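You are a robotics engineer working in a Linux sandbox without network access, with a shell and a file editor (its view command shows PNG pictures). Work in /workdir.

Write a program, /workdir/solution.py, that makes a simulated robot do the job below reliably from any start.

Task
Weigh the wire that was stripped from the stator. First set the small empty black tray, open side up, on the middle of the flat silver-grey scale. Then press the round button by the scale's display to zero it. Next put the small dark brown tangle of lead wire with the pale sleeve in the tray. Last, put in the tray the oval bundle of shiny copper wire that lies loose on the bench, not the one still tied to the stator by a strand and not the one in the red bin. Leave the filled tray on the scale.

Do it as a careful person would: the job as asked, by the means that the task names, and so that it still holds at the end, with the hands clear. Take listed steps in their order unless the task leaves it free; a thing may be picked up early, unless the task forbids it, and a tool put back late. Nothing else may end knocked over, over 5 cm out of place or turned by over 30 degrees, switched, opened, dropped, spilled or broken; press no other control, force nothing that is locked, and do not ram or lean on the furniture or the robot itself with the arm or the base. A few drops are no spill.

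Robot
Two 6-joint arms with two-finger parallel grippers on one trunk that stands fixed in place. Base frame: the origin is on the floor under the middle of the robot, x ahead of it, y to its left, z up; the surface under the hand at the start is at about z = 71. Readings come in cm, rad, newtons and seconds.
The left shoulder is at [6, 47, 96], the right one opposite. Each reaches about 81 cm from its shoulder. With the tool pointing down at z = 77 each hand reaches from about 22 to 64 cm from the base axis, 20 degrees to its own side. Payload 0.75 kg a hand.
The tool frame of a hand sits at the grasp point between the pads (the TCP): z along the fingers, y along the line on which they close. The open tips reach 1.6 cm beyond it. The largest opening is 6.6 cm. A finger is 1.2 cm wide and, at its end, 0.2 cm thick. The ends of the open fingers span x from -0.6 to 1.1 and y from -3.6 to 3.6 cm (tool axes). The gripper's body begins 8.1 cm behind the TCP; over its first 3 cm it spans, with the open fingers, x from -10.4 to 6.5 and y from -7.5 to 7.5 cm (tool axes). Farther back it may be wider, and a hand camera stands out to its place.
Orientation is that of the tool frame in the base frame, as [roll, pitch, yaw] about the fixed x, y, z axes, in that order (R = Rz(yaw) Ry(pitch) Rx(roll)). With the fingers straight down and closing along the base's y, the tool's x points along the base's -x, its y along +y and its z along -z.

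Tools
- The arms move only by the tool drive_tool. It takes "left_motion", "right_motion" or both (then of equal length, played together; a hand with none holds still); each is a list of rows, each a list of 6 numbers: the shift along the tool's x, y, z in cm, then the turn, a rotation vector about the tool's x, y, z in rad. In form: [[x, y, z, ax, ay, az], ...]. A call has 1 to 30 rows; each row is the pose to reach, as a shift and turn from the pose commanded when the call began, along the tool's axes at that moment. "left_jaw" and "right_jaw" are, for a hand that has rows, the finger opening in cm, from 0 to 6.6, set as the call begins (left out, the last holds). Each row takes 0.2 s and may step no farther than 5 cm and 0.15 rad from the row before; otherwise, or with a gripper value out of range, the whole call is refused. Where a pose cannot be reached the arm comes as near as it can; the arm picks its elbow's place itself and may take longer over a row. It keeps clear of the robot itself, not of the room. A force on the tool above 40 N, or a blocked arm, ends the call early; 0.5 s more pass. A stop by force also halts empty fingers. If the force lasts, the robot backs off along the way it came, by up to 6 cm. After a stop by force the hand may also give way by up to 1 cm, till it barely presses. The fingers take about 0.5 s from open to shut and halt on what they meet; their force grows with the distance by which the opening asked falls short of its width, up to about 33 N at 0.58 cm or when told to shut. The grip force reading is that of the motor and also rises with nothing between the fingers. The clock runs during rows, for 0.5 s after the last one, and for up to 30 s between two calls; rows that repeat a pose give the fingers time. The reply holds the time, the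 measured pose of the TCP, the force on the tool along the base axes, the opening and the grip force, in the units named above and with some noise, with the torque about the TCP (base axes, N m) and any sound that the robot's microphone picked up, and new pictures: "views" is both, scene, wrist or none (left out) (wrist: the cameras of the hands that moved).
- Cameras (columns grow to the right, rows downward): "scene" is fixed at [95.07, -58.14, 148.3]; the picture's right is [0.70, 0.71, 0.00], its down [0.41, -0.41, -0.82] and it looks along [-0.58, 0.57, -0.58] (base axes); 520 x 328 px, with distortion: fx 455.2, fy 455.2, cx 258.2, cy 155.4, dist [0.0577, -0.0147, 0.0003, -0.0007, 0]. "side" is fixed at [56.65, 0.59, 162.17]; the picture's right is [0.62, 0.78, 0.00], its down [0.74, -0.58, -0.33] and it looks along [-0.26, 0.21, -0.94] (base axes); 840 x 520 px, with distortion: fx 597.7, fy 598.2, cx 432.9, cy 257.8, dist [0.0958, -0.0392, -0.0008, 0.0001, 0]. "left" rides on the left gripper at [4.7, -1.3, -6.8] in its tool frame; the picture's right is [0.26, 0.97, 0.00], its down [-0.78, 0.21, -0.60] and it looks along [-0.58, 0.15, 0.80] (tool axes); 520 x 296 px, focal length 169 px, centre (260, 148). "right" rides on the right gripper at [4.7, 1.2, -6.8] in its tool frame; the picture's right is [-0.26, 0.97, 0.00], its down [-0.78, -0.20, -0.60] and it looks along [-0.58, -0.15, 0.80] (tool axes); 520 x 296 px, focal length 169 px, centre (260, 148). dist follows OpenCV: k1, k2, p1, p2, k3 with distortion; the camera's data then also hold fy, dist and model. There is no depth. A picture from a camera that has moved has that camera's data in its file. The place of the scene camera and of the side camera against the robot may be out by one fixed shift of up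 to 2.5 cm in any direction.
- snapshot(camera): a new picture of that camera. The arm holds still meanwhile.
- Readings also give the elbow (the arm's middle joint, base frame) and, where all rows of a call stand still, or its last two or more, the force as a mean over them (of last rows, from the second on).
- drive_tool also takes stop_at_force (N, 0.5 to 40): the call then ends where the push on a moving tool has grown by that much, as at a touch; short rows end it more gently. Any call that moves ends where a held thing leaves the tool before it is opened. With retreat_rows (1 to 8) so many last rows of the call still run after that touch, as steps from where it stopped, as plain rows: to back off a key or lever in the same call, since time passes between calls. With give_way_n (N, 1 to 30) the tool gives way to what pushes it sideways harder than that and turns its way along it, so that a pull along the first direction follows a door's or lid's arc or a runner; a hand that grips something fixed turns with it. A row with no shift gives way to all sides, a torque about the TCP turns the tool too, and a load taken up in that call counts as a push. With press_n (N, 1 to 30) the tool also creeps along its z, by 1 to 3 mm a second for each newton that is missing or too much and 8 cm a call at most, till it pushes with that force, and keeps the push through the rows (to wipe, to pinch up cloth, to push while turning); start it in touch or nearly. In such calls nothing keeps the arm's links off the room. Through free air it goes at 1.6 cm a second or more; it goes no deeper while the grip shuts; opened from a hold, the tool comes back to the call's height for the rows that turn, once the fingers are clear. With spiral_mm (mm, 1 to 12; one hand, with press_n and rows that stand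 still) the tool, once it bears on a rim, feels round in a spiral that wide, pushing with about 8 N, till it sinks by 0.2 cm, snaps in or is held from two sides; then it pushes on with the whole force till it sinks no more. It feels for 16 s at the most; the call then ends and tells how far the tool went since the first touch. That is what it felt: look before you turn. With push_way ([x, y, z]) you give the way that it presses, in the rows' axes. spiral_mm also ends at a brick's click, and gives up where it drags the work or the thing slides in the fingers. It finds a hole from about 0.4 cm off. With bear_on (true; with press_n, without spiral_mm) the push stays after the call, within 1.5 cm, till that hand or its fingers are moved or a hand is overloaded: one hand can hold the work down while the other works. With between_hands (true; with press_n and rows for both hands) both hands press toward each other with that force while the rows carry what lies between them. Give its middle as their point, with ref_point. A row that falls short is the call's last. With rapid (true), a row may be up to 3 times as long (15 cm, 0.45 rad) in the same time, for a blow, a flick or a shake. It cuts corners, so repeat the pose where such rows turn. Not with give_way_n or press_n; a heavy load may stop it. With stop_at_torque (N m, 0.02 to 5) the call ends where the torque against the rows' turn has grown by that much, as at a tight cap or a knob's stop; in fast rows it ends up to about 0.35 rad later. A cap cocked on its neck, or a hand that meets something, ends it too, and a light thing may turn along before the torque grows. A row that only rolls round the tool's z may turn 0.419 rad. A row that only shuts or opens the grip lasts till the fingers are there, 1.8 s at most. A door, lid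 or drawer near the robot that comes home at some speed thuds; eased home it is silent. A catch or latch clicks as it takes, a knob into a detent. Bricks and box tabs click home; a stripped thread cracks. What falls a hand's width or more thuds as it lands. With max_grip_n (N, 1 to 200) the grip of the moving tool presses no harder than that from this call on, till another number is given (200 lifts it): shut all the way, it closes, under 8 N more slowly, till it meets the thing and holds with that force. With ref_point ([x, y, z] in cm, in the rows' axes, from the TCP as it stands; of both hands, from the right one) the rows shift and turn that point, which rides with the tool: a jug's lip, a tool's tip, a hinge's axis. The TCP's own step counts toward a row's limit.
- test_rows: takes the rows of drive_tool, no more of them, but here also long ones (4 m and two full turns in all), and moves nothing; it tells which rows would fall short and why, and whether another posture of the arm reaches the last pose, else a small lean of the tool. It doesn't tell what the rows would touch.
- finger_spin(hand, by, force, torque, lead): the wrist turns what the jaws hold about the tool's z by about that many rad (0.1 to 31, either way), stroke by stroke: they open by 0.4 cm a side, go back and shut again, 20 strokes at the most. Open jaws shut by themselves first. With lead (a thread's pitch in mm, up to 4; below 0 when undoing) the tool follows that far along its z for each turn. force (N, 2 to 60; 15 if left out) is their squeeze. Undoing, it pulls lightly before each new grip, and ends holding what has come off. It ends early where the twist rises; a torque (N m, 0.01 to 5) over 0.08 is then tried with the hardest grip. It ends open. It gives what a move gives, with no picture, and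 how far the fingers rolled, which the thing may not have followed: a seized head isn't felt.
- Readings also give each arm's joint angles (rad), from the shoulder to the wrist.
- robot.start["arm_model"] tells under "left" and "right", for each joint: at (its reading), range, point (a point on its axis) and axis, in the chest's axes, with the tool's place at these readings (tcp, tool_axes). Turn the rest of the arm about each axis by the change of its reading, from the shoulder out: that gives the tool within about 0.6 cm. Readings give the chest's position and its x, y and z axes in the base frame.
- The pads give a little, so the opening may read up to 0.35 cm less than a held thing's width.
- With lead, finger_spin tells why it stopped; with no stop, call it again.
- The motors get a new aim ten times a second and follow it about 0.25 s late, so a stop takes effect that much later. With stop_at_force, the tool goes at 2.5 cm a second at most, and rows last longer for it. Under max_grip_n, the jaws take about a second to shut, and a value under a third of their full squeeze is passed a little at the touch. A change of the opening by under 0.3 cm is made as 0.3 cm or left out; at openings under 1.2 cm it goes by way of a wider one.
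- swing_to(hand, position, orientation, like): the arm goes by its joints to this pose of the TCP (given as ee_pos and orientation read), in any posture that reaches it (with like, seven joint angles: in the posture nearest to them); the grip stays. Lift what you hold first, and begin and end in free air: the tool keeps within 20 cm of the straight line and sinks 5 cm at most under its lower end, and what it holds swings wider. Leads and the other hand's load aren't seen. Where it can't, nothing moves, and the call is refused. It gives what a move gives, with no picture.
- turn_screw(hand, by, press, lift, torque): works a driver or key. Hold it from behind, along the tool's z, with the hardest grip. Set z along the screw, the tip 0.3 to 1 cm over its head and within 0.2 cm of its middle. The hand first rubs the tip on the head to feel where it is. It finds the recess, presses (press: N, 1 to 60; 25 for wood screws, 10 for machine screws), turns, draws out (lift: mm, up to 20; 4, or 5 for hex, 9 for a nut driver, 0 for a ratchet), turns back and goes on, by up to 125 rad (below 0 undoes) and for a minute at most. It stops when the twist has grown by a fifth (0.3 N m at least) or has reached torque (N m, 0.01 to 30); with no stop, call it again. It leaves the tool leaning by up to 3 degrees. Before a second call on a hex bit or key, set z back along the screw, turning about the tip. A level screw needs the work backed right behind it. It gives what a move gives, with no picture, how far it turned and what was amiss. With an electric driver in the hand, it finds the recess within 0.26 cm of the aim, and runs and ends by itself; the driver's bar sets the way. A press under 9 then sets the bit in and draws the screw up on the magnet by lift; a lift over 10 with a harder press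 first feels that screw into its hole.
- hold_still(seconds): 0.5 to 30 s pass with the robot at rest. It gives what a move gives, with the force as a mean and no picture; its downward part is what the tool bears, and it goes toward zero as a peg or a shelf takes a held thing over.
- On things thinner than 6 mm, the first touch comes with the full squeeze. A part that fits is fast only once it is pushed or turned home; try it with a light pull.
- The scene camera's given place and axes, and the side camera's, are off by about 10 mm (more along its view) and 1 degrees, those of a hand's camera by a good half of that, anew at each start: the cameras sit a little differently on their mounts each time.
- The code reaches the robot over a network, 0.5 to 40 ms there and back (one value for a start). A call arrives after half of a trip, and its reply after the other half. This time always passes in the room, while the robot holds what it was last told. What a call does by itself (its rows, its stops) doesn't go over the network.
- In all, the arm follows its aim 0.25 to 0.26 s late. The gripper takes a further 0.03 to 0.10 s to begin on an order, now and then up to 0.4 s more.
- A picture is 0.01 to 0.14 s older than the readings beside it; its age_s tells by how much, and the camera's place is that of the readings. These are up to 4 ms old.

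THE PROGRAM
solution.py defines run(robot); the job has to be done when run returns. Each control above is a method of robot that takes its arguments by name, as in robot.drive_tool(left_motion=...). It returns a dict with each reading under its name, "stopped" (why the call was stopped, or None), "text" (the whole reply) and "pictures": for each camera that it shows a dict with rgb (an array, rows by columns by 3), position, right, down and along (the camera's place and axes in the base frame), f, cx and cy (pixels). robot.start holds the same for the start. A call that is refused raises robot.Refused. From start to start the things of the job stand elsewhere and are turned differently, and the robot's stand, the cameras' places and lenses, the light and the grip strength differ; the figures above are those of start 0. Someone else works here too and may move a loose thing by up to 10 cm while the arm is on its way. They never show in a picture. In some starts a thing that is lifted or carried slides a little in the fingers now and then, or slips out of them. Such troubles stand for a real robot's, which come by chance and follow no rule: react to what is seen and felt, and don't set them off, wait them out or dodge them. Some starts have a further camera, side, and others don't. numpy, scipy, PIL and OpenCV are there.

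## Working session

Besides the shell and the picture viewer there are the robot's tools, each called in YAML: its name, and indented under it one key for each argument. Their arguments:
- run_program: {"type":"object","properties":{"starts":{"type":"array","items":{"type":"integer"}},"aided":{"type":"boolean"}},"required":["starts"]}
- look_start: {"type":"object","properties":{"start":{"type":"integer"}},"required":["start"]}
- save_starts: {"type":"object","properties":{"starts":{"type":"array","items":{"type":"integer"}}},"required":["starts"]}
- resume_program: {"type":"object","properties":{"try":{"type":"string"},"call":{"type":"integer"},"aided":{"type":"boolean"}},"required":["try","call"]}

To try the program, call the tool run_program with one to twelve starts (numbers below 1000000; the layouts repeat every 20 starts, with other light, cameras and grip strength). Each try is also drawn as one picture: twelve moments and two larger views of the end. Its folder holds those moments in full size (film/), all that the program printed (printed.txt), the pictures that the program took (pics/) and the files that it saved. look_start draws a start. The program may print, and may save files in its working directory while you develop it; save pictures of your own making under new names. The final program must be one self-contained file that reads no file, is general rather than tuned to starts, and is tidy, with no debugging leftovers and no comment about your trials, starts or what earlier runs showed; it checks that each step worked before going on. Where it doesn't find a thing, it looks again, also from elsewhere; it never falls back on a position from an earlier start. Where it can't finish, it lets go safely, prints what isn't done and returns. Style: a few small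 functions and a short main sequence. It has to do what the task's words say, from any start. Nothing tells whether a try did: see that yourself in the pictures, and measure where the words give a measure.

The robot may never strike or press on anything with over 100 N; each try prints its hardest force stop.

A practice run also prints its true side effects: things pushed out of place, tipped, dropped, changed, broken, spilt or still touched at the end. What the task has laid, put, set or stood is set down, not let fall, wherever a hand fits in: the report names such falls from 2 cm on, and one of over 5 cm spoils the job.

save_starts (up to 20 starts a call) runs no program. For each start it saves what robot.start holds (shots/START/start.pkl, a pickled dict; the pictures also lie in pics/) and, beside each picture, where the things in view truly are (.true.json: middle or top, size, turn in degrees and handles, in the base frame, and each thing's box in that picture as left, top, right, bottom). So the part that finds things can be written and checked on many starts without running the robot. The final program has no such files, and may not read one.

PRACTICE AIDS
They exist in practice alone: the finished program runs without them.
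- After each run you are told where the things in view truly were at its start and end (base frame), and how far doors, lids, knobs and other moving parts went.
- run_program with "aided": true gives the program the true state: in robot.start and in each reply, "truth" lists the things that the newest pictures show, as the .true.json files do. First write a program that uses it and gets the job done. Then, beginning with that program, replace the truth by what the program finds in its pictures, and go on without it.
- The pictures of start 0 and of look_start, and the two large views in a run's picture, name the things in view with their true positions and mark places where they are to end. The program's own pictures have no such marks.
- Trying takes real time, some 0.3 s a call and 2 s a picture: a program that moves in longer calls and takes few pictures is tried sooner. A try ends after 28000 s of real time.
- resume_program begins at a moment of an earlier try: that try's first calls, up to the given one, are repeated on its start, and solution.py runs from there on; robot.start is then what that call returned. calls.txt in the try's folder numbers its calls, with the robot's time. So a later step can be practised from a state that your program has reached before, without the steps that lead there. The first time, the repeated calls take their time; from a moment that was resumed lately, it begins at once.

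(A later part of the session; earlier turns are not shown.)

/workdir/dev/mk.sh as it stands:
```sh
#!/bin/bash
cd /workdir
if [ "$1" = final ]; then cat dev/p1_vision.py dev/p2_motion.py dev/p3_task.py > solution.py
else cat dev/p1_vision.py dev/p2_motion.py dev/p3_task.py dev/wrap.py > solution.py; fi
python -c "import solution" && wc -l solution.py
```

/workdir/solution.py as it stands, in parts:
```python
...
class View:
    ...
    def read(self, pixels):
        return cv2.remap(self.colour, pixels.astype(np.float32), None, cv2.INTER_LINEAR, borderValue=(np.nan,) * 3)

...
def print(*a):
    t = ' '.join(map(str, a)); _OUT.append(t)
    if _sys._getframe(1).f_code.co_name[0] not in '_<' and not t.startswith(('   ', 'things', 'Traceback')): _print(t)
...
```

run_program:
  starts: [77035,77005,77009]

```text
start 77035: the program ran to its end; ended at 170 s after 83 calls; force stops 0; side effects: none; picture: runs/029_start77035/film.png
truly, at the start (base frame, cm): small tray middle [36.7, -16.0, 72.5], turned -101.0 degrees; scrap scale pan top [47.8, 8.0, 72.8], turned -90.0 degrees; scrap scale tare button middle [37.4, 2.5, 72.9], slid to -0.0 (shut 0.0, open 0.2); lead wire tangle middle [50.3, 37.6, 72.2], turned -92.0 degrees; finished copper bundle middle [51.0, 25.0, 73.3], turned 0.0 degrees; terminal winding frame middle [36.6, 33.1, 79.2], turned -53.0 degrees; nearly stripped stator middle [33.3, 30.6, 79.1], turned -53.0 degrees; plain winding frame middle [30.0, 28.1, 79.1], turned -53.0 degrees; copper wire middle [35.7, 24.3, 77.1]; copper wire ball middle [22.1, 18.7, 72.8], turned -62.0 degrees; scrap scale middle [46.0, 8.0, 71.9], turned -90.0 degrees; copper lead snip middle [22.1, -31.8, 71.2], turned 0.0 degrees; broken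 plastic piece middle [64.4, 23.8, 72.8], turned -80.0 degrees; long bolt middle [31.6, -36.2, 71.4], turned 132.0 degrees; spring clip middle [61.3, -14.2, 72.6], turned -60.0 degrees; broken plastic piece middle [67.6, 14.6, 72.8], turned 50.0 degrees
truly, at the end (base frame, cm): small tray middle [48.6, 8.5, 74.3], turned -90.0 degrees; scrap scale pan top [47.8, 8.0, 72.8], turned -90.0 degrees; scrap scale tare button middle [37.4, 2.5, 72.9], slid to -0.0 (shut 0.0, open 0.2); lead wire tangle middle [51.6, 11.7, 74.4], turned 89.0 degrees; finished copper bundle middle [48.5, 6.1, 75.5], turned 178.0 degrees; terminal winding frame middle [36.6, 33.1, 79.2], turned -53.0 degrees; nearly stripped stator middle [33.3, 30.6, 79.1], turned -53.0 degrees; plain winding frame middle [30.0, 28.1, 79.1], turned -53.0 degrees; long bolt middle [31.6, -36.2, 71.4], turned 132.0 degrees; copper wire middle [35.7, 24.3, 77.1]; copper lead snip middle [25.1, -39.9, 71.2], turned -70.0 degrees; copper lead snip middle [22.1, -31.8, 71.2], turned 0.0 degrees; pliers handle middle [56.8, -51.2, 72.1], turned to 0.0 degrees (shut 0.0, open 32.0); copper wire ball middle [22.1, 18.7, 72.8], turned -62.0 degrees; combination pliers middle [61.5, -52.2, 72.0], turned -138.0 degrees; copper bin middle [32.0, -75.5, 75.2], turned -90.0 degrees
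truly, parts that move: scrap scale tare button slides from 0 (shut) to 2 (open) mm: -0 at the start, -0 to 2 on the way, -0 at the end; pliers handle turns from 0 (shut) to 32 (open) degrees: 0 at the start, 0 to 0 on the way, 0 at the end
Done.

start 77005: the program ran to its end; ended at 220 s after 111 calls; force stops 0; side effects: none; picture: runs/029_start77005/film.png
truly, at the start (base frame, cm): small tray middle [44.3, -21.0, 72.5], turned 19.0 degrees; scrap scale pan top [47.8, 8.0, 72.8], turned -90.0 degrees; scrap scale tare button middle [37.4, 2.5, 72.9], slid to -0.0 (shut 0.0, open 0.2); lead wire tangle middle [51.3, 37.7, 72.2], turned 74.0 degrees; finished copper bundle middle [49.2, 24.1, 73.3], turned 96.0 degrees; plain winding frame middle [30.0, 28.1, 79.1], turned -53.0 degrees; nearly stripped stator middle [33.3, 30.6, 79.1], turned -53.0 degrees; terminal winding frame middle [36.6, 33.1, 79.2], turned -53.0 degrees; copper wire middle [35.7, 24.3, 77.1]; scrap scale middle [46.0, 8.0, 71.9], turned -90.0 degrees; spring clip middle [61.3, -14.2, 72.6], turned -60.0 degrees; long bolt middle [31.6, -36.2, 71.4], turned 132.0 degrees; copper lead snip middle [22.1, -31.8, 71.2], turned 0.0 degrees; copper wire ball middle [22.1, 18.7, 72.8], turned -62.0 degrees; copper lead snip middle [25.1, -39.9, 71.2], turned -70.0 degrees; plywood board middle [67.6, 7.3, 71.6], turned -89.0 degrees
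truly, at the end (base frame, cm): small tray middle [47.8, 8.6, 74.3], turned -1.0 degrees; scrap scale pan top [47.8, 8.0, 72.8], turned -90.0 degrees; scrap scale tare button middle [37.4, 2.5, 72.9], slid to -0.0 (shut 0.0, open 0.2); lead wire tangle middle [43.8, 11.3, 74.1], turned -174.0 degrees; finished copper bundle middle [49.3, 9.7, 75.5], turned -78.0 degrees; terminal winding frame middle [36.6, 33.1, 79.2], turned -53.0 degrees; nearly stripped stator middle [33.3, 30.6, 79.1], turned -53.0 degrees; plain winding frame middle [30.0, 28.1, 79.1], turned -53.0 degrees; copper wire middle [35.7, 24.3, 77.1]; long bolt middle [31.6, -36.2, 71.4], turned 132.0 degrees; copper lead snip middle [25.1, -39.9, 71.2], turned -70.0 degrees; copper lead snip middle [22.1, -31.8, 71.2], turned 0.0 degrees; pliers handle middle [56.8, -51.2, 72.1], turned to 0.0 degrees (shut 0.0, open 32.0); copper wire ball middle [22.1, 18.7, 72.8], turned -62.0 degrees; copper bin middle [32.0, -75.5, 75.2], turned -90.0 degrees; combination pliers middle [61.5, -52.2, 72.0], turned -138.0 degrees
truly, parts that move: scrap scale tare button slides from 0 (shut) to 2 (open) mm: -0 at the start, -0 to 2 on the way, -0 at the end; pliers handle turns from 0 (shut) to 32 (open) degrees: 0 at the start, 0 to 0 on the way, 0 at the end
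Trouble with 'set the tray on the scale': the grip missed the tray
Trouble with 'put the tangle in the tray': stopped in row 26 (left hand): the held thing left the tool; the commanded pose is now the measured one
Done.

start 77009: the program ran to its end; ended at 167 s after 80 calls; force stops 0; side effects: none; picture: runs/029_start77009/film.png
truly, at the start (base frame, cm): small tray middle [35.8, -14.5, 72.5], turned 156.0 degrees; scrap scale pan top [47.8, 8.0, 72.8], turned -90.0 degrees; scrap scale tare button middle [37.4, 2.5, 72.9], slid to -0.0 (shut 0.0, open 0.2); lead wire tangle middle [43.2, 45.2, 72.2], turned -42.0 degrees; finished copper bundle middle [51.0, 25.0, 73.3], turned 0.0 degrees; plain winding frame middle [30.0, 28.1, 79.1], turned -53.0 degrees; nearly stripped stator middle [33.3, 30.6, 79.1], turned -53.0 degrees; terminal winding frame middle [36.6, 33.1, 79.2], turned -53.0 degrees; copper wire middle [35.7, 24.4, 77.1]; scrap scale middle [46.0, 8.0, 71.9], turned -90.0 degrees; copper wire ball middle [22.1, 18.7, 72.8], turned -62.0 degrees; spring clip middle [61.3, -14.2, 72.6], turned -60.0 degrees; copper lead snip middle [22.1, -31.8, 71.2], turned 0.0 degrees; long bolt middle [31.6, -36.2, 71.4], turned 132.0 degrees; broken plastic piece middle [64.4, 23.8, 72.8], turned -80.0 degrees; copper lead snip middle [25.1, -39.9, 71.2], turned -70.0 degrees
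truly, at the end (base frame, cm): small tray middle [47.9, 7.7, 74.3], turned -90.0 degrees; scrap scale pan top [47.8, 8.0, 72.8], turned -90.0 degrees; scrap scale tare button middle [37.4, 2.5, 72.9], slid to -0.0 (shut 0.0, open 0.2); lead wire tangle middle [50.6, 11.7, 74.4], turned 90.0 degrees; finished copper bundle middle [46.5, 7.8, 75.5], turned 90.0 degrees; terminal winding frame middle [36.6, 33.1, 79.2], turned -53.0 degrees; nearly stripped stator middle [33.3, 30.6, 79.1], turned -53.0 degrees; plain winding frame middle [30.0, 28.1, 79.1], turned -53.0 degrees; long bolt middle [31.6, -36.2, 71.4], turned 132.0 degrees; copper wire middle [35.7, 24.4, 77.1]; copper lead snip middle [25.1, -39.9, 71.2], turned -70.0 degrees; copper lead snip middle [22.1, -31.8, 71.2], turned 0.0 degrees; pliers handle middle [56.9, -51.2, 72.1], turned to 0.0 degrees (shut 0.0, open 32.0); copper wire ball middle [22.1, 18.7, 72.8], turned -62.0 degrees; copper bin middle [32.0, -75.5, 75.2], turned -90.0 degrees; combination pliers middle [61.5, -52.2, 72.0], turned -138.0 degrees
truly, parts that move: scrap scale tare button slides from 0 (shut) to 2 (open) mm: -0 at the start, -0 to 2 on the way, -0 at the end; pliers handle turns from 0 (shut) to 32 (open) degrees: 0 at the start, 0 to 0 on the way, 0 at the end
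Done.
```

```bash
cd /workdir; grep -h "set_down/touch" runs/029*/out.txt | sed 's/persist.put.carry.//' | cut -c1-150; grep -A14 "^plan tangle" runs/029_start77005/out.txt | sed 's/persist.put.//' | cut -c1-170 | head -48
```

```text
#44 t84 r set_down/touch 6 to [39.54  7.85 75.73] err [0.28 0.28 1.01] deg [ 0.9 -0.5  0.1] F [-3.8 -4.2  2.8] gap 0.34
#45 t85 r set_down/touch 2 to [39.54  7.85 74.93] err [0.24 0.22 1.01] deg [ 0.8 -0.4 -0. ] F [ -8.7 -10.2   4.9] gap 0.34
#89 t170 l set_down/touch 8 to [43.08 10.68 76.76] err [0.23 0.1  0.38] deg [ 0.1 -0.3 -0.1] F [ 3.  -2.5  9.2] gap 1.22
#105 t205 l set_down/touch 8 to [48.09  9.12 75.51] err [ 0.11 -0.47  0.96] deg [-0.7 -0.4  0.2] F [-14.3  11.    5.6] gap 5.05
#106 t206 l set_down/touch 2 to [48.09  9.12 74.71] err [ 0.06 -0.42  0.88] deg [-0.5 -0.2  0. ] F [-15.1  12.1   5.6] gap 5.05
#30 t62 r set_down/touch 6 to [42.97  9.26 75.35] err [0.19 0.1  0.49] deg [ 0.2 -0.3  0.2] F [-14.5 -19.1   6.4] gap 0.34
#59 t120 l set_down/touch 8 to [51.98 12.84 75.46] err [-0.13 -0.07  0.24] deg [-0.1 -0.  -0.1] F [-3.5  2.7  7. ] gap 2.2
#75 t154 l set_down/touch 8 to [48.1   9.19 75.38] err [-0.07 -0.04  0.13] deg [-0.2 -0.  -0. ] F [-3.4  3.9  7.7] gap 4.93
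#30 t58 r set_down/touch 5 to [46.78  1.12 75.22] err [0.3  0.22 0.98] deg [ 0.5 -0.5 -0.2] F [-14.  -19.9   5.2] gap 0.34
#31 t59 r set_down/touch 2 to [46.78  1.12 74.42] err [0.36 0.3  1.2 ] deg [ 0.6 -0.8 -0.2] F [-7.1 -9.7  4.3] gap 0.34
#61 t118 l set_down/touch 8 to [50.28 11.6  75.38] err [ 0.08 -0.06  0.29] deg [-0.2 -0.4 -0.2] F [ 5.7 -4.2  7.6] gap 2.16
#78 t156 l set_down/touch 8 to [47.1   6.71 75.4 ] err [-0.01 -0.15  0.4 ] deg [-0.2  0.  -0.1] F [-10.9   9.9   9.4] gap 4.9
plan tangle left pick [51.16 37.6  73.09] z [-0.2   0.03 -0.98] x [-0.14 -0.99  0.  ] place [43.14  5.44 75.27] z [ 0.   -0.2  -0.98] x [1.   0.01 0.  ]
#62 t118 l approach/close_look/look_at/look_from/travel 18 to [50.92 37.21 82.  ] err [-0.39 -0.48 -0.13] deg [-1.6  0.7  0.1] F [18.5 -5.2 -6.2] gap 6.61
find tangle approach/close_look [50.34 37.59 71.   74.56]
#64 grip 5.0 -> 5.02 0.1
#65 t122 l carry/travel 3 to [51.59 37.68 77.99] err [ 0.35 -0.11  0.19] deg [-0.1 -0.5  0.1] F [-18.3   3.1   3.1] gap 5.02
#66 t122 l carry/move 1 to [51.59 37.68 77.99] err [ 0.01 -0.05 -0.13] deg [ 0.  -0.  -0.4] F [17.6 -5.7 -5.7] gap 5.02
#67 t125 l carry/take/touch 8 to [50.63 37.95 73.09] err [-0.08  0.14  0.48] deg [ 0. -0. -0.] F [ 3.5 -1.5  5. ] gap 5.02
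#68 t126 l carry/take/touch 2 to [50.63 37.95 73.87] err [-0.45  0.22 -0.09] deg [0.2 0.9 0.2] F [19.  -5.  -8.7] gap 5.02
#69 grip 0.0 -> 2.09 32.8
#70 t130 l carry/move 7 to [50.63 37.95 81.69] err [-0.2   0.22 -0.38] deg [0.3 0.5 0.2] F [-1.8 -1.6 -8.8] gap 2.09
   #71 STOP stopped in row 26 (left hand): the held thing left the tool; the commanded pose is now the measured one HEARD None
#72 grip 2.0 -> 2.01 0.1
#73 t140 l carry/let_go/move 6 to [52.13 22.51 87.97] err [-0.16  0.12 -0.83] deg [ 0.3  0.8 -0. ] F [ 0.3  1.7 -8.6] gap 2.01
Trouble with 'put the tangle in the tray': stopped in row 26 (left hand): the held thing left the tool; the commanded pose is now the measured one
plan tangle left pick [52.36 22.95 73.09] z [-0.07 -0.18 -0.98] x [-0.93  0.38  0.  ] place [43.91  5.57 75.27] z [ 0.06 -0.19 -0.98] x [-0.95 -0.31  0.  ]
#74 t142 l approach/close_look/look_at/look_from/travel 5 to [51.9  22.94 82.  ] err [ 0.34 -0.18  0.68] deg [-0.2 -1.1 -0.3] F [ 2.7 -1.9  4.9] gap 2.01
#75 grip 6.6 -> 6.61 0.1
find tangle approach/close_look [ 53.35  26.01  71.   113.57]
plan tangle left pick [53.68 25.7  73.09] z [-0.18 -0.08 -0.98] x [-0.4   0.92  0.  ] place [43.08 10.68 75.27] z [-0.    0.2  -0.98] x [1.   0.01 0.  ]
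#77 t148 l approach/close_look/look_at/look_from/travel 10 to [53.35 26.01 82.  ] err [-0.39  0.01 -0.11] deg [0.1 0.8 0.6] F [-4.4  1.5  3. ] gap 6.61
find tangle approach/close_look [ 53.42  26.16  71.   109.78]
#79 grip 5.0 -> 5.02 0.1
#80 t151 l carry/travel 3 to [54.67 26.16 77.99] err [ 0.15 -0.16  0.31] deg [-0.1 -0.6 -0.5] F [-23.6   8.9   3.1] gap 5.02
#81 t154 l carry/take/touch 9 to [53.73 25.82 73.09] err [ 0.61 -0.02  1.18] deg [-0.2 -0.6  0.5] F [-1.   1.4 20.7] gap 4.86
#82 t155 l carry/take/touch 3 to [53.73 25.82 74.57] err [ 0.26  0.03 -0.19] deg [-0.1  0.2  0.2] F [18.9 -7.3 -6. ] gap 5.02
#83 grip 0.0 -> 1.25 32.9
#84 t159 l carry/move 7 to [53.73 25.82 82.58] err [-0.07  0.1  -1.02] deg [0.4 0.8 0.1] F [ 1.5  0.  -8.1] gap 1.22
#85 t160 l carry/move 1 to [53.73 25.82 82.58] err [ 0.02 -0.02  0.09] deg [-0.1 -0.   0.2] F [ 27.4 -10.7  -4. ] gap 1.22
#86 t166 l carry/set_down/travel 24 to [43.08 10.68 81.58] err [ 0.06  0.37 -0.03] deg [ 0.5 -0.7  0. ] F [ 7.3 -7.3 -6.9] gap 1.22
#87 t167 l carry/set_down/move 1 to [43.08 10.68 81.58] err [ 0.1  -0.2   0.65] deg [-0.2 -0.6 -0.1] F [-16.1  17.5   2. ] gap 1.22
#88 t168 l carry/set_down/move 1 to [43.08 10.68 81.58] err [-0.03 -0.07 -0.06] deg [-0.2 -0.  -0.1] F [ 1.8 -3.5  5.1] gap 1.22
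#89 t170 l carry/set_down/touch 8 to [43.08 10.68 76.76] err [0.23 0.1  0.38] deg [ 0.1 -0.3 -0.1] F [ 3.  -2.5  9.2] gap 1.22
#90 grip 2.42 -> 2.39 0.1
```

```bash
cd /workdir; dev/mk.sh final; cp solution.py dev/solution_final.py; awk 'length>120' solution.py | wc -l; grep -n "open(\|pickle\|truth\|development" solution.py; tail -16 solution.py; python - <<'E'
import ast,re
s=open('/workdir/solution.py').read(); t=ast.parse(s)
names=[n.name for n in ast.walk(t) if isinstance(n,(ast.FunctionDef,ast.ClassDef))]+[x.id for n in t.body if isinstance(n,ast.Assign) for x in n.targets if isinstance(x,ast.Name)]
print('unused:',[n for n in names if len(re.findall(r'\b'+n+r'\b',s))<2])
print('longest:',sorted([(n.end_lineno-n.lineno+1,n.name) for n in ast.walk(t) if isinstance(n,ast.FunctionDef)])[-4:])
E
```

```text
956 solution.py
0
            print(f"Trouble with '{what}': {trouble}")
    return False


def run(robot):
    bench = Bench(robot)
    steps = [("find the scale and the stator", survey, bench),
             ("set the tray on the scale", put, bench, "tray"),
             ("zero the scale", tare, bench),
             ("put the tangle in the tray", put, bench, "tangle"),
             ("put the bundle in the tray", put, bench, "bundle"),
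             ("leave the filled tray on the scale", keep, bench, *HOLDS)]
    while steps and persist(*steps[0]):
        del steps[0]
    persist("clear the hands", bench.park, *bench.hands)
    print("Not done: " + "; ".join(step[0] for step in steps) if steps else "Done.")
unused: ['run']
longest: [(19, 'carry'), (19, 'survey'), (21, 'search'), (29, 'snap')]
```

run_program:
  starts: [640001,640003,640004,640006,640008,640009,640010,640011,640014,640016,640017,640020]

```text
start 640001: the program ran to its end; ended at 183 s after 92 calls; force stops 0; side effects: none; picture: runs/030_start640001/film.png
truly, at the start (base frame, cm): small tray middle [41.1, -13.6, 72.5], turned 169.0 degrees; scrap scale pan top [47.8, 8.0, 72.8], turned -90.0 degrees; scrap scale tare button middle [37.4, 2.5, 72.9], slid to -0.0 (shut 0.0, open 0.2); lead wire tangle middle [51.9, 50.2, 72.2], turned -46.0 degrees; finished copper bundle middle [51.0, 24.1, 73.3], turned -91.0 degrees; terminal winding frame middle [36.6, 33.1, 79.2], turned -53.0 degrees; nearly stripped stator middle [33.3, 30.6, 79.1], turned -53.0 degrees; plain winding frame middle [30.0, 28.1, 79.1], turned -53.0 degrees; copper wire middle [35.7, 24.3, 77.1]; scrap scale middle [46.0, 8.0, 71.9], turned -90.0 degrees; copper wire ball middle [22.1, 18.7, 72.8], turned -62.0 degrees; copper lead snip middle [22.1, -31.8, 71.2], turned 0.0 degrees; long bolt middle [31.6, -36.2, 71.4], turned 132.0 degrees; spring clip middle [61.3, -14.2, 72.6], turned -60.0 degrees; broken plastic piece middle [64.4, 23.8, 72.8], turned -80.0 degrees; copper lead snip middle [25.1, -39.9, 71.2], turned -70.0 degrees
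truly, at the end (base frame, cm): small tray middle [47.9, 8.1, 74.3], turned -180.0 degrees; scrap scale pan top [47.8, 8.0, 72.8], turned -90.0 degrees; scrap scale tare button middle [37.4, 2.5, 72.9], slid to -0.0 (shut 0.0, open 0.2); lead wire tangle middle [43.8, 4.7, 74.4], turned 178.0 degrees; finished copper bundle middle [50.0, 7.4, 75.5], turned -45.0 degrees; terminal winding frame middle [36.6, 33.1, 79.2], turned -53.0 degrees; nearly stripped stator middle [33.3, 30.6, 79.1], turned -53.0 degrees; plain winding frame middle [30.0, 28.1, 79.1], turned -53.0 degrees; copper wire middle [35.7, 24.3, 77.1]; long bolt middle [31.6, -36.2, 71.4], turned 132.0 degrees; copper lead snip middle [22.1, -31.8, 71.2], turned 0.0 degrees; pliers handle middle [56.8, -51.2, 72.1], turned to 0.0 degrees (shut 0.0, open 32.0); copper wire ball middle [22.1, 18.7, 72.8], turned -62.0 degrees; copper bin middle [32.0, -75.5, 75.2], turned -90.0 degrees; combination pliers middle [61.5, -52.2, 72.0], turned -138.0 degrees; finished copper bundle middle [30.0, -76.0, 73.7], turned -105.0 degrees
truly, parts that move: scrap scale tare button slides from 0 (shut) to 2 (open) mm: -0 at the start, -0 to 2 on the way, -0 at the end; pliers handle turns from 0 (shut) to 32 (open) degrees: 0 at the start, 0 to 0 on the way, 0 at the end
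Trouble with 'set the tray on the scale': the grip missed the tray
Done.

start 640003: the program ran to its end; ended at 198 s after 100 calls; force stops 0; side effects: none; picture: runs/030_start640003/film.png
truly, at the start (base frame, cm): small tray middle [39.3, -20.4, 72.5], turned -83.0 degrees; scrap scale pan top [47.8, 8.0, 72.8], turned -90.0 degrees; scrap scale tare button middle [37.4, 2.5, 72.9], slid to -0.0 (shut 0.0, open 0.2); lead wire tangle middle [49.9, 38.0, 72.2], turned 148.0 degrees; finished copper bundle middle [48.1, 26.5, 73.3], turned -91.0 degrees; terminal winding frame middle [36.6, 33.1, 79.2], turned -53.0 degrees; nearly stripped stator middle [33.3, 30.6, 79.1], turned -53.0 degrees; plain winding frame middle [30.0, 28.1, 79.1], turned -53.0 degrees; copper wire middle [35.7, 24.3, 77.1]; copper wire ball middle [22.1, 18.7, 72.8], turned -62.0 degrees; scrap scale middle [46.0, 8.0, 71.9], turned -90.0 degrees; broken plastic piece middle [64.4, 23.8, 72.8], turned -80.0 degrees; copper lead snip middle [22.1, -31.8, 71.2], turned 0.0 degrees; long bolt middle [31.6, -36.2, 71.4], turned 132.0 degrees; spring clip middle [61.3, -14.2, 72.6], turned -60.0 degrees; broken plastic piece middle [67.6, 14.6, 72.8], turned 50.0 degrees
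truly, at the end (base frame, cm): small tray middle [47.6, 8.3, 74.3], turned -91.0 degrees; scrap scale pan top [47.8, 8.0, 72.8], turned -90.0 degrees; scrap scale tare button middle [37.4, 2.5, 72.9], slid to -0.0 (shut 0.0, open 0.2); lead wire tangle middle [51.3, 11.3, 74.4], turned -97.0 degrees; finished copper bundle middle [46.7, 6.0, 75.5], turned -8.0 degrees; terminal winding frame middle [36.6, 33.1, 79.2], turned -53.0 degrees; nearly stripped stator middle [33.3, 30.6, 79.1], turned -53.0 degrees; plain winding frame middle [30.0, 28.1, 79.1], turned -53.0 degrees; copper wire middle [35.7, 24.3, 77.1]; long bolt middle [31.6, -36.2, 71.4], turned 132.0 degrees; copper lead snip middle [25.1, -39.9, 71.2], turned -70.0 degrees; copper lead snip middle [22.1, -31.8, 71.2], turned 0.0 degrees; pliers handle middle [56.8, -51.2, 72.1], turned to 0.0 degrees (shut 0.0, open 32.0); copper wire ball middle [22.1, 18.7, 72.8], turned -62.0 degrees; copper bin middle [32.0, -75.5, 75.2], turned -90.0 degrees; combination pliers middle [61.5, -52.2, 72.0], turned -138.0 degrees
truly, parts that move: scrap scale tare button slides from 0 (shut) to 2 (open) mm: -0 at the start, -0 to 2 on the way, -0 at the end; pliers handle turns from 0 (shut) to 32 (open) degrees: 0 at the start, 0 to 0 on the way, 0 at the end
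Trouble with 'set the tray on the scale': the tray isn't seen at its place yet
Done.

start 640004: the program ran to its end; ended at 168 s after 82 calls; force stops 0; side effects: none; picture: runs/030_start640004/film.png
truly, at the start (base frame, cm): small tray middle [44.5, -17.4, 72.5], turned -91.0 degrees; scrap scale pan top [47.8, 3.0, 72.8], turned -90.0 degrees; scrap scale tare button middle [37.4, -2.5, 72.9], slid to -0.0 (shut 0.0, open 0.2); lead wire tangle middle [46.9, 35.7, 72.2], turned 149.0 degrees; finished copper bundle middle [50.0, 21.5, 73.3], turned 92.0 degrees; plain winding frame middle [30.0, 23.1, 79.1], turned -53.0 degrees; copper wire middle [35.7, 19.4, 77.1]; nearly stripped stator middle [33.3, 25.6, 79.1], turned -53.0 degrees; terminal winding frame middle [36.6, 28.1, 79.2], turned -53.0 degrees; copper wire ball middle [22.1, 13.7, 72.8], turned -62.0 degrees; scrap scale middle [46.0, 3.0, 71.9], turned -90.0 degrees; spring clip middle [61.3, -19.2, 72.6], turned -60.0 degrees; copper lead snip middle [22.1, -36.8, 71.2], turned 0.0 degrees; long bolt middle [31.6, -41.2, 71.4], turned 132.0 degrees; broken plastic piece middle [64.4, 18.8, 72.8], turned -80.0 degrees
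truly, at the end (base frame, cm): small tray middle [48.3, 3.6, 74.3], turned -89.0 degrees; scrap scale pan top [47.8, 3.0, 72.8], turned -90.0 degrees; scrap scale tare button middle [37.4, -2.5, 72.9], slid to -0.0 (shut 0.0, open 0.2); lead wire tangle middle [46.1, 7.4, 74.4], turned 0.0 degrees; finished copper bundle middle [48.5, 0.9, 75.5], turned 180.0 degrees; terminal winding frame middle [36.6, 28.1, 79.2], turned -53.0 degrees; nearly stripped stator middle [33.3, 25.6, 79.1], turned -53.0 degrees; long bolt middle [31.6, -41.2, 71.4], turned 132.0 degrees; plain winding frame middle [30.0, 23.1, 79.1], turned -53.0 degrees; copper lead snip middle [25.1, -44.9, 71.2], turned -70.0 degrees; copper lead snip middle [22.1, -36.8, 71.2], turned 0.0 degrees; copper wire middle [35.7, 19.4, 77.1]; pliers handle middle [56.9, -56.2, 72.1], turned to 0.0 degrees (shut 0.0, open 32.0); combination pliers middle [61.5, -57.2, 72.0], turned -138.0 degrees; copper wire ball middle [22.1, 13.7, 72.8], turned -62.0 degrees
truly, parts that move: scrap scale tare button slides from 0 (shut) to 2 (open) mm: -0 at the start, -0 to 2 on the way, -0 at the end; pliers handle turns from 0 (shut) to 32 (open) degrees: 0 at the start, 0 to 0 on the way, 0 at the end
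Trouble with 'set the tray on the scale': the tray isn't seen at its place yet
Done.

start 640006: the program ran to its end; ended at 147 s after 77 calls; force stops 0; side effects: none; picture: runs/030_start640006/film.png
truly, at the start (base frame, cm): small tray middle [37.6, -10.2, 72.5], turned 109.0 degrees; scrap scale pan top [42.8, 13.0, 72.8], turned -90.0 degrees; scrap scale tare button middle [32.4, 7.5, 72.9], slid to -0.0 (shut 0.0, open 0.2); lead wire tangle middle [45.1, 43.3, 72.2], turned 35.0 degrees; finished copper bundle middle [44.3, 28.6, 73.3], turned 119.0 degrees; terminal winding frame middle [31.6, 38.1, 79.2], turned -53.0 degrees; scrap scale middle [41.0, 13.0, 71.9], turned -90.0 degrees; copper wire middle [30.7, 29.4, 77.1]; nearly stripped stator middle [28.3, 35.6, 79.1], turned -53.0 degrees; plain winding frame middle [25.0, 33.1, 79.1], turned -53.0 degrees; copper wire ball middle [17.1, 23.7, 72.8], turned -62.0 degrees; spring clip middle [56.3, -9.2, 72.6], turned -60.0 degrees; copper lead snip middle [17.1, -26.8, 71.2], turned 0.0 degrees; long bolt middle [26.6, -31.2, 71.4], turned 132.0 degrees; broken plastic piece middle [59.4, 28.8, 72.8], turned -80.0 degrees; broken plastic piece middle [62.6, 19.6, 72.8], turned 50.0 degrees
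truly, at the end (base frame, cm): small tray middle [43.2, 14.3, 74.3], turned 92.0 degrees; scrap scale pan top [42.8, 13.0, 72.8], turned -90.0 degrees; scrap scale tare button middle [32.4, 7.5, 72.9], slid to -0.0 (shut 0.0, open 0.2); lead wire tangle middle [40.6, 18.1, 74.4], turned -51.0 degrees; finished copper bundle middle [44.1, 13.0, 75.5], turned 1.0 degrees; terminal winding frame middle [31.6, 38.1, 79.2], turned -53.0 degrees; nearly stripped stator middle [28.3, 35.6, 79.1], turned -53.0 degrees; plain winding frame middle [25.0, 33.1, 79.1], turned -53.0 degrees; copper wire middle [30.7, 29.4, 77.1]; long bolt middle [26.6, -31.2, 71.4], turned 132.0 degrees; copper lead snip middle [20.1, -34.9, 71.2], turned -70.0 degrees; pliers handle middle [51.9, -46.2, 72.1], turned to 0.0 degrees (shut 0.0, open 32.0); combination pliers middle [56.5, -47.2, 72.0], turned -138.0 degrees; copper bin middle [27.0, -70.5, 75.2], turned -90.0 degrees; finished copper bundle middle [25.0, -71.0, 73.7], turned -105.0 degrees; copper wire ball middle [17.1, 23.7, 72.8], turned -62.0 degrees
truly, parts that move: scrap scale tare button slides from 0 (shut) to 2 (open) mm: -0 at the start, -0 to 2 on the way, -0 at the end; pliers handle turns from 0 (shut) to 32 (open) degrees: 0 at the start, 0 to 0 on the way, 0 at the end
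Done.

start 640008: the program ran to its end; ended at 167 s after 81 calls; force stops 0; side effects: none; picture: runs/030_start640008/film.png
truly, at the start (base frame, cm): small tray middle [37.3, -14.2, 72.5], turned -120.0 degrees; scrap scale pan top [42.8, 8.0, 72.8], turned -90.0 degrees; scrap scale tare button middle [32.4, 2.5, 72.9], slid to -0.0 (shut 0.0, open 0.2); lead wire tangle middle [41.0, 44.3, 72.2], turned 77.0 degrees; finished copper bundle middle [42.7, 27.4, 73.3], turned -76.0 degrees; terminal winding frame middle [31.6, 33.1, 79.2], turned -53.0 degrees; nearly stripped stator middle [28.3, 30.6, 79.1], turned -53.0 degrees; copper wire middle [30.7, 24.3, 77.1]; plain winding frame middle [25.0, 28.1, 79.1], turned -53.0 degrees; scrap scale middle [41.0, 8.0, 71.9], turned -90.0 degrees; spring clip middle [56.3, -14.2, 72.6], turned -60.0 degrees; long bolt middle [26.6, -36.2, 71.4], turned 132.0 degrees; copper lead snip middle [17.1, -31.8, 71.2], turned 0.0 degrees; broken plastic piece middle [59.4, 23.8, 72.8], turned -80.0 degrees; copper wire ball middle [17.1, 18.7, 72.8], turned -62.0 degrees; copper lead snip middle [20.1, -39.9, 71.2], turned -70.0 degrees
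truly, at the end (base frame, cm): small tray middle [42.6, 8.0, 74.3], turned -91.0 degrees; scrap scale pan top [42.8, 8.0, 72.8], turned -90.0 degrees; scrap scale tare button middle [32.4, 2.5, 72.9], slid to -0.0 (shut 0.0, open 0.2); lead wire tangle middle [40.1, 11.6, 74.4], turned -45.0 degrees; finished copper bundle middle [43.5, 6.4, 75.5], turned 57.0 degrees; terminal winding frame middle [31.6, 33.1, 79.2], turned -53.0 degrees; nearly stripped stator middle [28.3, 30.6, 79.1], turned -53.0 degrees; plain winding frame middle [25.0, 28.1, 79.1], turned -53.0 degrees; copper wire middle [30.7, 24.3, 77.1]; long bolt middle [26.6, -36.2, 71.4], turned 132.0 degrees; copper lead snip middle [20.1, -39.9, 71.2], turned -70.0 degrees; pliers handle middle [51.8, -51.2, 72.1], turned to 0.0 degrees (shut 0.0, open 32.0); copper lead snip middle [17.1, -31.8, 71.2], turned 0.0 degrees; combination pliers middle [56.5, -52.2, 72.0], turned -138.0 degrees; copper wire ball middle [17.1, 18.7, 72.8], turned -62.0 degrees; copper bin middle [27.0, -75.5, 75.2], turned -90.0 degrees
truly, parts that move: scrap scale tare button slides from 0 (shut) to 2 (open) mm: -0 at the start, -0 to 2 on the way, -0 at the end; pliers handle turns from 0 (shut) to 32 (open) degrees: 0 at the start, 0 to 0 on the way, 0 at the end
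Done.

start 640009: the program ran to its end; ended at 151 s after 78 calls; force stops 0; side effects: none; picture: runs/030_start640009/film.png
truly, at the start (base frame, cm): small tray middle [35.8, -14.5, 72.5], turned 156.0 degrees; scrap scale pan top [47.8, 8.0, 72.8], turned -90.0 degrees; scrap scale tare button middle [37.4, 2.5, 72.9], slid to -0.0 (shut 0.0, open 0.2); lead wire tangle middle [43.2, 45.2, 72.2], turned -42.0 degrees; finished copper bundle middle [51.0, 25.0, 73.3], turned 0.0 degrees; terminal winding frame middle [36.6, 33.1, 79.2], turned -53.0 degrees; nearly stripped stator middle [33.3, 30.6, 79.1], turned -53.0 degrees; plain winding frame middle [30.0, 28.1, 79.1], turned -53.0 degrees; copper wire middle [35.7, 24.3, 77.1]; broken plastic piece middle [64.4, 23.8, 72.8], turned -80.0 degrees; broken plastic piece middle [72.2, 36.6, 72.6], turned -70.0 degrees; copper wire ball middle [22.1, 18.7, 72.8], turned -62.0 degrees; broken plastic piece middle [71.4, 26.1, 72.7], turned 110.0 degrees; scrap scale middle [46.0, 8.0, 71.9], turned -90.0 degrees; connector housing middle [74.5, 46.0, 73.5], turned -86.0 degrees; broken plastic piece middle [67.6, 14.6, 72.8], turned 50.0 degrees
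truly, at the end (base frame, cm): small tray middle [47.7, 7.1, 74.3], turned 89.0 degrees; scrap scale pan top [47.8, 8.0, 72.8], turned -90.0 degrees; scrap scale tare button middle [37.4, 2.5, 72.9], slid to -0.0 (shut 0.0, open 0.2); lead wire tangle middle [51.2, 11.0, 74.4], turned 86.0 degrees; finished copper bundle middle [46.0, 9.4, 75.5], turned -45.0 degrees; terminal winding frame middle [36.6, 33.1, 79.2], turned -53.0 degrees; nearly stripped stator middle [33.3, 30.6, 79.1], turned -53.0 degrees; plain winding frame middle [30.0, 28.1, 79.1], turned -53.0 degrees; long bolt middle [31.6, -36.2, 71.4], turned 132.0 degrees; copper lead snip middle [25.1, -39.9, 71.2], turned -70.0 degrees; copper wire middle [35.7, 24.3, 77.1]; copper lead snip middle [22.1, -31.8, 71.2], turned 0.0 degrees; pliers handle middle [56.8, -51.2, 72.1], turned to 0.0 degrees (shut 0.0, open 32.0); copper wire ball middle [22.1, 18.7, 72.8], turned -62.0 degrees; combination pliers middle [61.5, -52.2, 72.0], turned -138.0 degrees; copper bin middle [32.0, -75.5, 75.2], turned -90.0 degrees
truly, parts that move: scrap scale tare button slides from 0 (shut) to 2 (open) mm: -0 at the start, -0 to 2 on the way, -0 at the end; pliers handle turns from 0 (shut) to 32 (open) degrees: 0 at the start, 0 to 0 on the way, 0 at the end
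Done.

start 640010: the program ran to its end; ended at 191 s after 89 calls; force stops 0; side effects: none; picture: runs/030_start640010/film.png
truly, at the start (base frame, cm): small tray middle [38.0, -23.5, 72.5], turned -120.0 degrees; scrap scale pan top [42.8, -2.0, 72.8], turned -90.0 degrees; scrap scale tare button middle [32.4, -7.5, 72.9], slid to -0.0 (shut 0.0, open 0.2); lead wire tangle middle [43.7, 35.8, 72.2], turned -141.0 degrees; finished copper bundle middle [44.6, 17.1, 73.3], turned -88.0 degrees; terminal winding frame middle [31.6, 23.1, 79.2], turned -53.0 degrees; nearly stripped stator middle [28.3, 20.6, 79.1], turned -53.0 degrees; plain winding frame middle [25.0, 18.1, 79.1], turned -53.0 degrees; copper wire middle [30.7, 14.3, 77.1]; scrap scale middle [41.0, -2.0, 71.9], turned -90.0 degrees; copper wire ball middle [17.1, 8.7, 72.8], turned -62.0 degrees; spring clip middle [56.3, -24.2, 72.6], turned -60.0 degrees; broken plastic piece middle [59.4, 13.8, 72.8], turned -80.0 degrees; broken plastic piece middle [62.6, 4.6, 72.8], turned 50.0 degrees
truly, at the end (base frame, cm): small tray middle [42.6, -1.8, 74.3], turned -91.0 degrees; scrap scale pan top [42.8, -2.0, 72.8], turned -90.0 degrees; scrap scale tare button middle [32.4, -7.5, 72.9], slid to -0.0 (shut 0.0, open 0.2); lead wire tangle middle [45.7, 1.0, 74.4], turned 86.0 degrees; finished copper bundle middle [42.5, -3.8, 75.5], turned -2.0 degrees; long bolt middle [26.6, -46.2, 71.4], turned 132.0 degrees; terminal winding frame middle [31.6, 23.1, 79.2], turned -53.0 degrees; copper lead snip middle [20.1, -49.9, 71.2], turned -70.0 degrees; nearly stripped stator middle [28.3, 20.6, 79.1], turned -53.0 degrees; copper lead snip middle [17.1, -41.8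, 71.2], turned 0.0 degrees; plain winding frame middle [25.0, 18.1, 79.1], turned -53.0 degrees; pliers handle middle [51.8, -61.2, 72.1], turned to 0.0 degrees (shut 0.0, open 32.0); copper wire middle [30.7, 14.3, 77.1]; combination pliers middle [56.5, -62.2, 72.0], turned -138.0 degrees; spring clip middle [56.3, -24.2, 72.6], turned -60.0 degrees
truly, parts that move: scrap scale tare button slides from 0 (shut) to 2 (open) mm: -0 at the start, -0 to 2 on the way, -0 at the end; pliers handle turns from 0 (shut) to 32 (open) degrees: 0 at the start, 0 to 0 on the way, 0 at the end
Done.

start 640011: the program ran to its end; ended at 156 s after 80 calls; force stops 0; side effects: none; picture: runs/030_start640011/film.png
truly, at the start (base frame, cm): small tray middle [41.5, -12.7, 72.5], turned -79.0 degrees; scrap scale pan top [42.8, 8.0, 72.8], turned -90.0 degrees; scrap scale tare button middle [32.4, 2.5, 72.9], slid to -0.0 (shut 0.0, open 0.2); lead wire tangle middle [46.1, 43.7, 72.2], turned -147.0 degrees; finished copper bundle middle [44.7, 26.2, 73.3], turned -64.0 degrees; terminal winding frame middle [31.6, 33.1, 79.2], turned -53.0 degrees; copper wire middle [30.7, 24.4, 77.1]; nearly stripped stator middle [28.3, 30.6, 79.1], turned -53.0 degrees; plain winding frame middle [25.0, 28.1, 79.1], turned -53.0 degrees; scrap scale middle [41.0, 8.0, 71.9], turned -90.0 degrees; copper wire ball middle [17.1, 18.7, 72.8], turned -62.0 degrees; broken plastic piece middle [59.4, 23.8, 72.8], turned -80.0 degrees; spring clip middle [56.3, -14.2, 72.6], turned -60.0 degrees; copper lead snip middle [17.1, -31.8, 71.2], turned 0.0 degrees; broken plastic piece middle [62.6, 14.6, 72.8], turned 50.0 degrees; long bolt middle [26.6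, -36.2, 71.4], turned 132.0 degrees
truly, at the end (base frame, cm): small tray middle [42.9, 8.1, 74.3], turned -90.0 degrees; scrap scale pan top [42.8, 8.0, 72.8], turned -90.0 degrees; scrap scale tare button middle [32.4, 2.5, 72.9], slid to -0.0 (shut 0.0, open 0.2); lead wire tangle middle [46.1, 11.9, 74.4], turned 41.0 degrees; finished copper bundle middle [41.9, 6.7, 75.5], turned 12.0 degrees; terminal winding frame middle [31.6, 33.1, 79.2], turned -53.0 degrees; nearly stripped stator middle [28.3, 30.6, 79.1], turned -53.0 degrees; plain winding frame middle [25.0, 28.1, 79.1], turned -53.0 degrees; copper wire middle [30.7, 24.4, 77.1]; long bolt middle [26.6, -36.2, 71.4], turned 132.0 degrees; pliers handle middle [51.9, -51.2, 72.1], turned to 0.0 degrees (shut 0.0, open 32.0); combination pliers middle [56.5, -52.2, 72.0], turned -138.0 degrees; copper wire ball middle [17.1, 18.7, 72.8], turned -62.0 degrees; copper bin middle [27.0, -75.5, 75.2], turned -90.0 degrees; finished copper bundle middle [25.0, -76.0, 73.7], turned -105.0 degrees
truly, parts that move: scrap scale tare button slides from 0 (shut) to 2 (open) mm: -0 at the start, -0 to 2 on the way, -0 at the end; pliers handle turns from 0 (shut) to 32 (open) degrees: 0 at the start, 0 to 0 on the way, 0 at the end
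Done.

start 640014: the program ran to its end; ended at 166 s after 86 calls; force stops 0; side effects: none; picture: runs/030_start640014/film.png
truly, at the start (base frame, cm): small tray middle [41.2, -19.2, 72.5], turned 103.0 degrees; scrap scale pan top [42.8, 8.0, 72.8], turned -90.0 degrees; scrap scale tare button middle [32.4, 2.5, 72.9], slid to -0.0 (shut 0.0, open 0.2); lead wire tangle middle [45.2, 43.6, 72.2], turned -170.0 degrees; finished copper bundle middle [43.3, 27.7, 73.3], turned -89.0 degrees; terminal winding frame middle [31.6, 33.1, 79.2], turned -53.0 degrees; copper wire middle [30.7, 24.4, 77.1]; nearly stripped stator middle [28.3, 30.6, 79.1], turned -53.0 degrees; plain winding frame middle [25.0, 28.1, 79.1], turned -53.0 degrees; scrap scale middle [41.0, 8.0, 71.9], turned -90.0 degrees; broken plastic piece middle [59.4, 23.8, 72.8], turned -80.0 degrees; copper wire ball middle [17.1, 18.7, 72.8], turned -62.0 degrees; broken plastic piece middle [62.6, 14.6, 72.8], turned 50.0 degrees; spring clip middle [56.3, -14.2, 72.6], turned -60.0 degrees; broken plastic piece middle [66.4, 26.1, 72.7], turned 110.0 degrees; plywood board middle [62.6, 7.3, 71.6], turned -89.0 degrees
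truly, at the end (base frame, cm): small tray middle [43.2, 8.7, 74.3], turned 90.0 degrees; scrap scale pan top [42.8, 8.0, 72.8], turned -90.0 degrees; scrap scale tare button middle [32.4, 2.5, 72.9], slid to -0.0 (shut 0.0, open 0.2); lead wire tangle middle [46.5, 13.5, 74.4], turned 30.0 degrees; finished copper bundle middle [44.4, 7.0, 75.5], turned 57.0 degrees; terminal winding frame middle [31.6, 33.1, 79.2], turned -53.0 degrees; nearly stripped stator middle [28.3, 30.6, 79.1], turned -53.0 degrees; plain winding frame middle [25.0, 28.1, 79.1], turned -53.0 degrees; copper wire middle [30.7, 24.4, 77.1]; long bolt middle [26.6, -36.2, 71.4], turned 132.0 degrees; pliers handle middle [51.9, -51.2, 72.1], turned to 0.0 degrees (shut 0.0, open 32.0); combination pliers middle [56.5, -52.2, 72.0], turned -138.0 degrees; copper wire ball middle [17.1, 18.7, 72.8], turned -62.0 degrees; copper bin middle [27.0, -75.5, 75.2], turned -90.0 degrees; finished copper bundle middle [25.0, -76.0, 73.7], turned -105.0 degrees; broken plastic piece middle [59.4, 23.8, 72.8], turned -80.0 degrees
truly, parts that move: scrap scale tare button slides from 0 (shut) to 2 (open) mm: -0 at the start, -0 to 2 on the way, -0 at the end; pliers handle turns from 0 (shut) to 32 (open) degrees: 0 at the start, 0 to 0 on the way, 0 at the end
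Done.

start 640016: the program ran to its end; ended at 193 s after 97 calls; force stops 0; side effects: none; picture: runs/030_start640016/film.png
truly, at the start (base frame, cm): small tray middle [31.7, -19.2, 72.5], turned 113.0 degrees; scrap scale pan top [42.8, 3.0, 72.8], turned -90.0 degrees; scrap scale tare button middle [32.4, -2.5, 72.9], slid to -0.0 (shut 0.0, open 0.2); lead wire tangle middle [45.4, 27.5, 72.2], turned 103.0 degrees; finished copper bundle middle [46.0, 20.0, 73.3], turned 0.0 degrees; terminal winding frame middle [31.6, 28.1, 79.2], turned -53.0 degrees; nearly stripped stator middle [28.3, 25.6, 79.1], turned -53.0 degrees; copper wire middle [30.7, 19.4, 77.1]; plain winding frame middle [25.0, 23.1, 79.1], turned -53.0 degrees; scrap scale middle [41.0, 3.0, 71.9], turned -90.0 degrees; copper wire ball middle [17.1, 13.7, 72.8], turned -62.0 degrees; broken plastic piece middle [59.4, 18.8, 72.8], turned -80.0 degrees; spring clip middle [56.3, -19.2, 72.6], turned -60.0 degrees; broken plastic piece middle [62.6, 9.6, 72.8], turned 50.0 degrees; copper lead snip middle [17.1, -36.8, 71.2], turned 0.0 degrees; long bolt middle [26.6, -41.2, 71.4], turned 132.0 degrees
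truly, at the end (base frame, cm): small tray middle [42.8, 3.2, 74.3], turned 90.0 degrees; scrap scale pan top [42.8, 3.0, 72.8], turned -90.0 degrees; scrap scale tare button middle [32.4, -2.5, 72.9], slid to -0.0 (shut 0.0, open 0.2); lead wire tangle middle [39.6, 7.8, 74.4], turned 86.0 degrees; finished copper bundle middle [43.1, 1.5, 75.5], turned -179.0 degrees; terminal winding frame middle [31.6, 28.1, 79.2], turned -53.0 degrees; nearly stripped stator middle [28.3, 25.6, 79.1], turned -53.0 degrees; long bolt middle [26.6, -41.2, 71.4], turned 132.0 degrees; plain winding frame middle [25.0, 23.1, 79.1], turned -53.0 degrees; copper lead snip middle [20.1, -44.9, 71.2], turned -70.0 degrees; copper wire middle [30.7, 19.4, 77.1]; copper lead snip middle [17.1, -36.8, 71.2], turned 0.0 degrees; pliers handle middle [51.9, -56.2, 72.1], turned to 0.0 degrees (shut 0.0, open 32.0); combination pliers middle [56.5, -57.2, 72.0], turned -138.0 degrees
truly, parts that move: scrap scale tare button slides from 0 (shut) to 2 (open) mm: -0 at the start, -0 to 2 on the way, -0 at the end; pliers handle turns from 0 (shut) to 32 (open) degrees: 0 at the start, 0 to 0 on the way, 0 at the end
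Trouble with 'put the bundle in the tray': the bundle isn't seen at its place yet
Done.

start 640017: the program ran to its end; ended at 167 s after 82 calls; force stops 0; side effects: none; picture: runs/030_start640017/film.png
truly, at the start (base frame, cm): small tray middle [37.9, -23.6, 72.5], turned -110.0 degrees; scrap scale pan top [42.8, 3.0, 72.8], turned -90.0 degrees; scrap scale tare button middle [32.4, -2.5, 72.9], slid to -0.0 (shut 0.0, open 0.2); lead wire tangle middle [43.6, 34.9, 72.2], turned -67.0 degrees; finished copper bundle middle [46.0, 20.0, 73.3], turned 0.0 degrees; copper wire middle [30.7, 19.4, 77.1]; plain winding frame middle [25.0, 23.1, 79.1], turned -53.0 degrees; nearly stripped stator middle [28.3, 25.6, 79.1], turned -53.0 degrees; terminal winding frame middle [31.6, 28.1, 79.2], turned -53.0 degrees; scrap scale middle [41.0, 3.0, 71.9], turned -90.0 degrees; copper wire ball middle [17.1, 13.7, 72.8], turned -62.0 degrees; spring clip middle [56.3, -19.2, 72.6], turned -60.0 degrees; broken plastic piece middle [59.4, 18.8, 72.8], turned -80.0 degrees; broken plastic piece middle [62.6, 9.6, 72.8], turned 50.0 degrees; long bolt middle [26.6, -41.2, 71.4], turned 132.0 degrees; plywood board middle [62.6, 2.3, 71.6], turned -89.0 degrees
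truly, at the end (base frame, cm): small tray middle [43.5, 2.9, 74.3], turned -91.0 degrees; scrap scale pan top [42.8, 3.0, 72.8], turned -90.0 degrees; scrap scale tare button middle [32.4, -2.5, 72.9], slid to -0.0 (shut 0.0, open 0.2); lead wire tangle middle [46.4, 7.0, 74.4], turned 93.0 degrees; finished copper bundle middle [43.8, 1.7, 75.5], turned -180.0 degrees; terminal winding frame middle [31.6, 28.1, 79.2], turned -53.0 degrees; nearly stripped stator middle [28.3, 25.6, 79.1], turned -53.0 degrees; plain winding frame middle [25.0, 23.1, 79.1], turned -53.0 degrees; long bolt middle [26.6, -41.2, 71.4], turned 132.0 degrees; copper lead snip middle [20.1, -44.9, 71.2], turned -70.0 degrees; copper wire middle [30.7, 19.4, 77.1]; pliers handle middle [51.9, -56.2, 72.1], turned to 0.0 degrees (shut 0.0, open 32.0); combination pliers middle [56.5, -57.2, 72.0], turned -138.0 degrees
truly, parts that move: scrap scale tare button slides from 0 (shut) to 2 (open) mm: -0 at the start, -0 to 2 on the way, -0 at the end; pliers handle turns from 0 (shut) to 32 (open) degrees: 0 at the start, 0 to 0 on the way, 0 at the end
Done.

start 640020: the program ran to its end; ended at 180 s after 96 calls; force stops 0; side effects: none; picture: runs/030_start640020/film.png
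truly, at the start (base frame, cm): small tray middle [32.6, -7.5, 72.5], turned -128.0 degrees; scrap scale pan top [42.8, 13.0, 72.8], turned -90.0 degrees; scrap scale tare button middle [32.4, 7.5, 72.9], slid to -0.0 (shut 0.0, open 0.2); lead wire tangle middle [41.7, 43.8, 72.2], turned -45.0 degrees; finished copper bundle middle [46.6, 33.1, 73.3], turned -91.0 degrees; terminal winding frame middle [31.6, 38.1, 79.2], turned -53.0 degrees; nearly stripped stator middle [28.3, 35.6, 79.1], turned -53.0 degrees; plain winding frame middle [25.0, 33.1, 79.1], turned -53.0 degrees; copper wire middle [30.7, 29.3, 77.1]; copper wire ball middle [17.1, 23.7, 72.8], turned -62.0 degrees; scrap scale middle [41.0, 13.0, 71.9], turned -90.0 degrees; broken plastic piece middle [59.4, 28.8, 72.8], turned -80.0 degrees; broken plastic piece middle [66.4, 31.1, 72.7], turned 110.0 degrees; broken plastic piece middle [62.6, 19.6, 72.8], turned 50.0 degrees; broken plastic piece middle [67.2, 41.6, 72.6], turned -70.0 degrees; broken plastic piece middle [68.9, 25.0, 72.9], turned -10.0 degrees
truly, at the end (base frame, cm): small tray middle [43.2, 13.2, 74.3], turned -90.0 degrees; scrap scale pan top [42.8, 13.0, 72.8], turned -90.0 degrees; scrap scale tare button middle [32.4, 7.5, 72.9], slid to -0.0 (shut 0.0, open 0.2); lead wire tangle middle [46.0, 9.2, 74.4], turned 88.0 degrees; finished copper bundle middle [43.6, 14.8, 75.5], turned 45.0 degrees; terminal winding frame middle [31.6, 38.1, 79.2], turned -53.0 degrees; nearly stripped stator middle [28.3, 35.6, 79.1], turned -53.0 degrees; plain winding frame middle [25.0, 33.1, 79.1], turned -53.0 degrees; copper wire middle [30.7, 29.3, 77.1]; long bolt middle [26.6, -31.2, 71.4], turned 132.0 degrees;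 copper lead snip middle [20.1, -34.9, 71.2], turned -70.0 degrees; pliers handle middle [51.8, -46.2, 72.1], turned to 0.0 degrees (shut 0.0, open 32.0); combination pliers middle [56.5, -47.2, 72.0], turned -138.0 degrees; copper bin middle [27.0, -70.5, 75.2], turned -90.0 degrees; copper lead snip middle [17.1, -26.8, 71.2], turned 0.0 degrees; finished copper bundle middle [25.0, -71.0, 73.7], turned -105.0 degrees
truly, parts that move: scrap scale tare button slides from 0 (shut) to 2 (open) mm: -0 at the start, -0 to 2 on the way, -0 at the end; pliers handle turns from 0 (shut) to 32 (open) degrees: 0 at the start, 0 to 0 on the way, 0 at the end
Trouble with 'set the tray on the scale': the grip missed the tray
Done.
```

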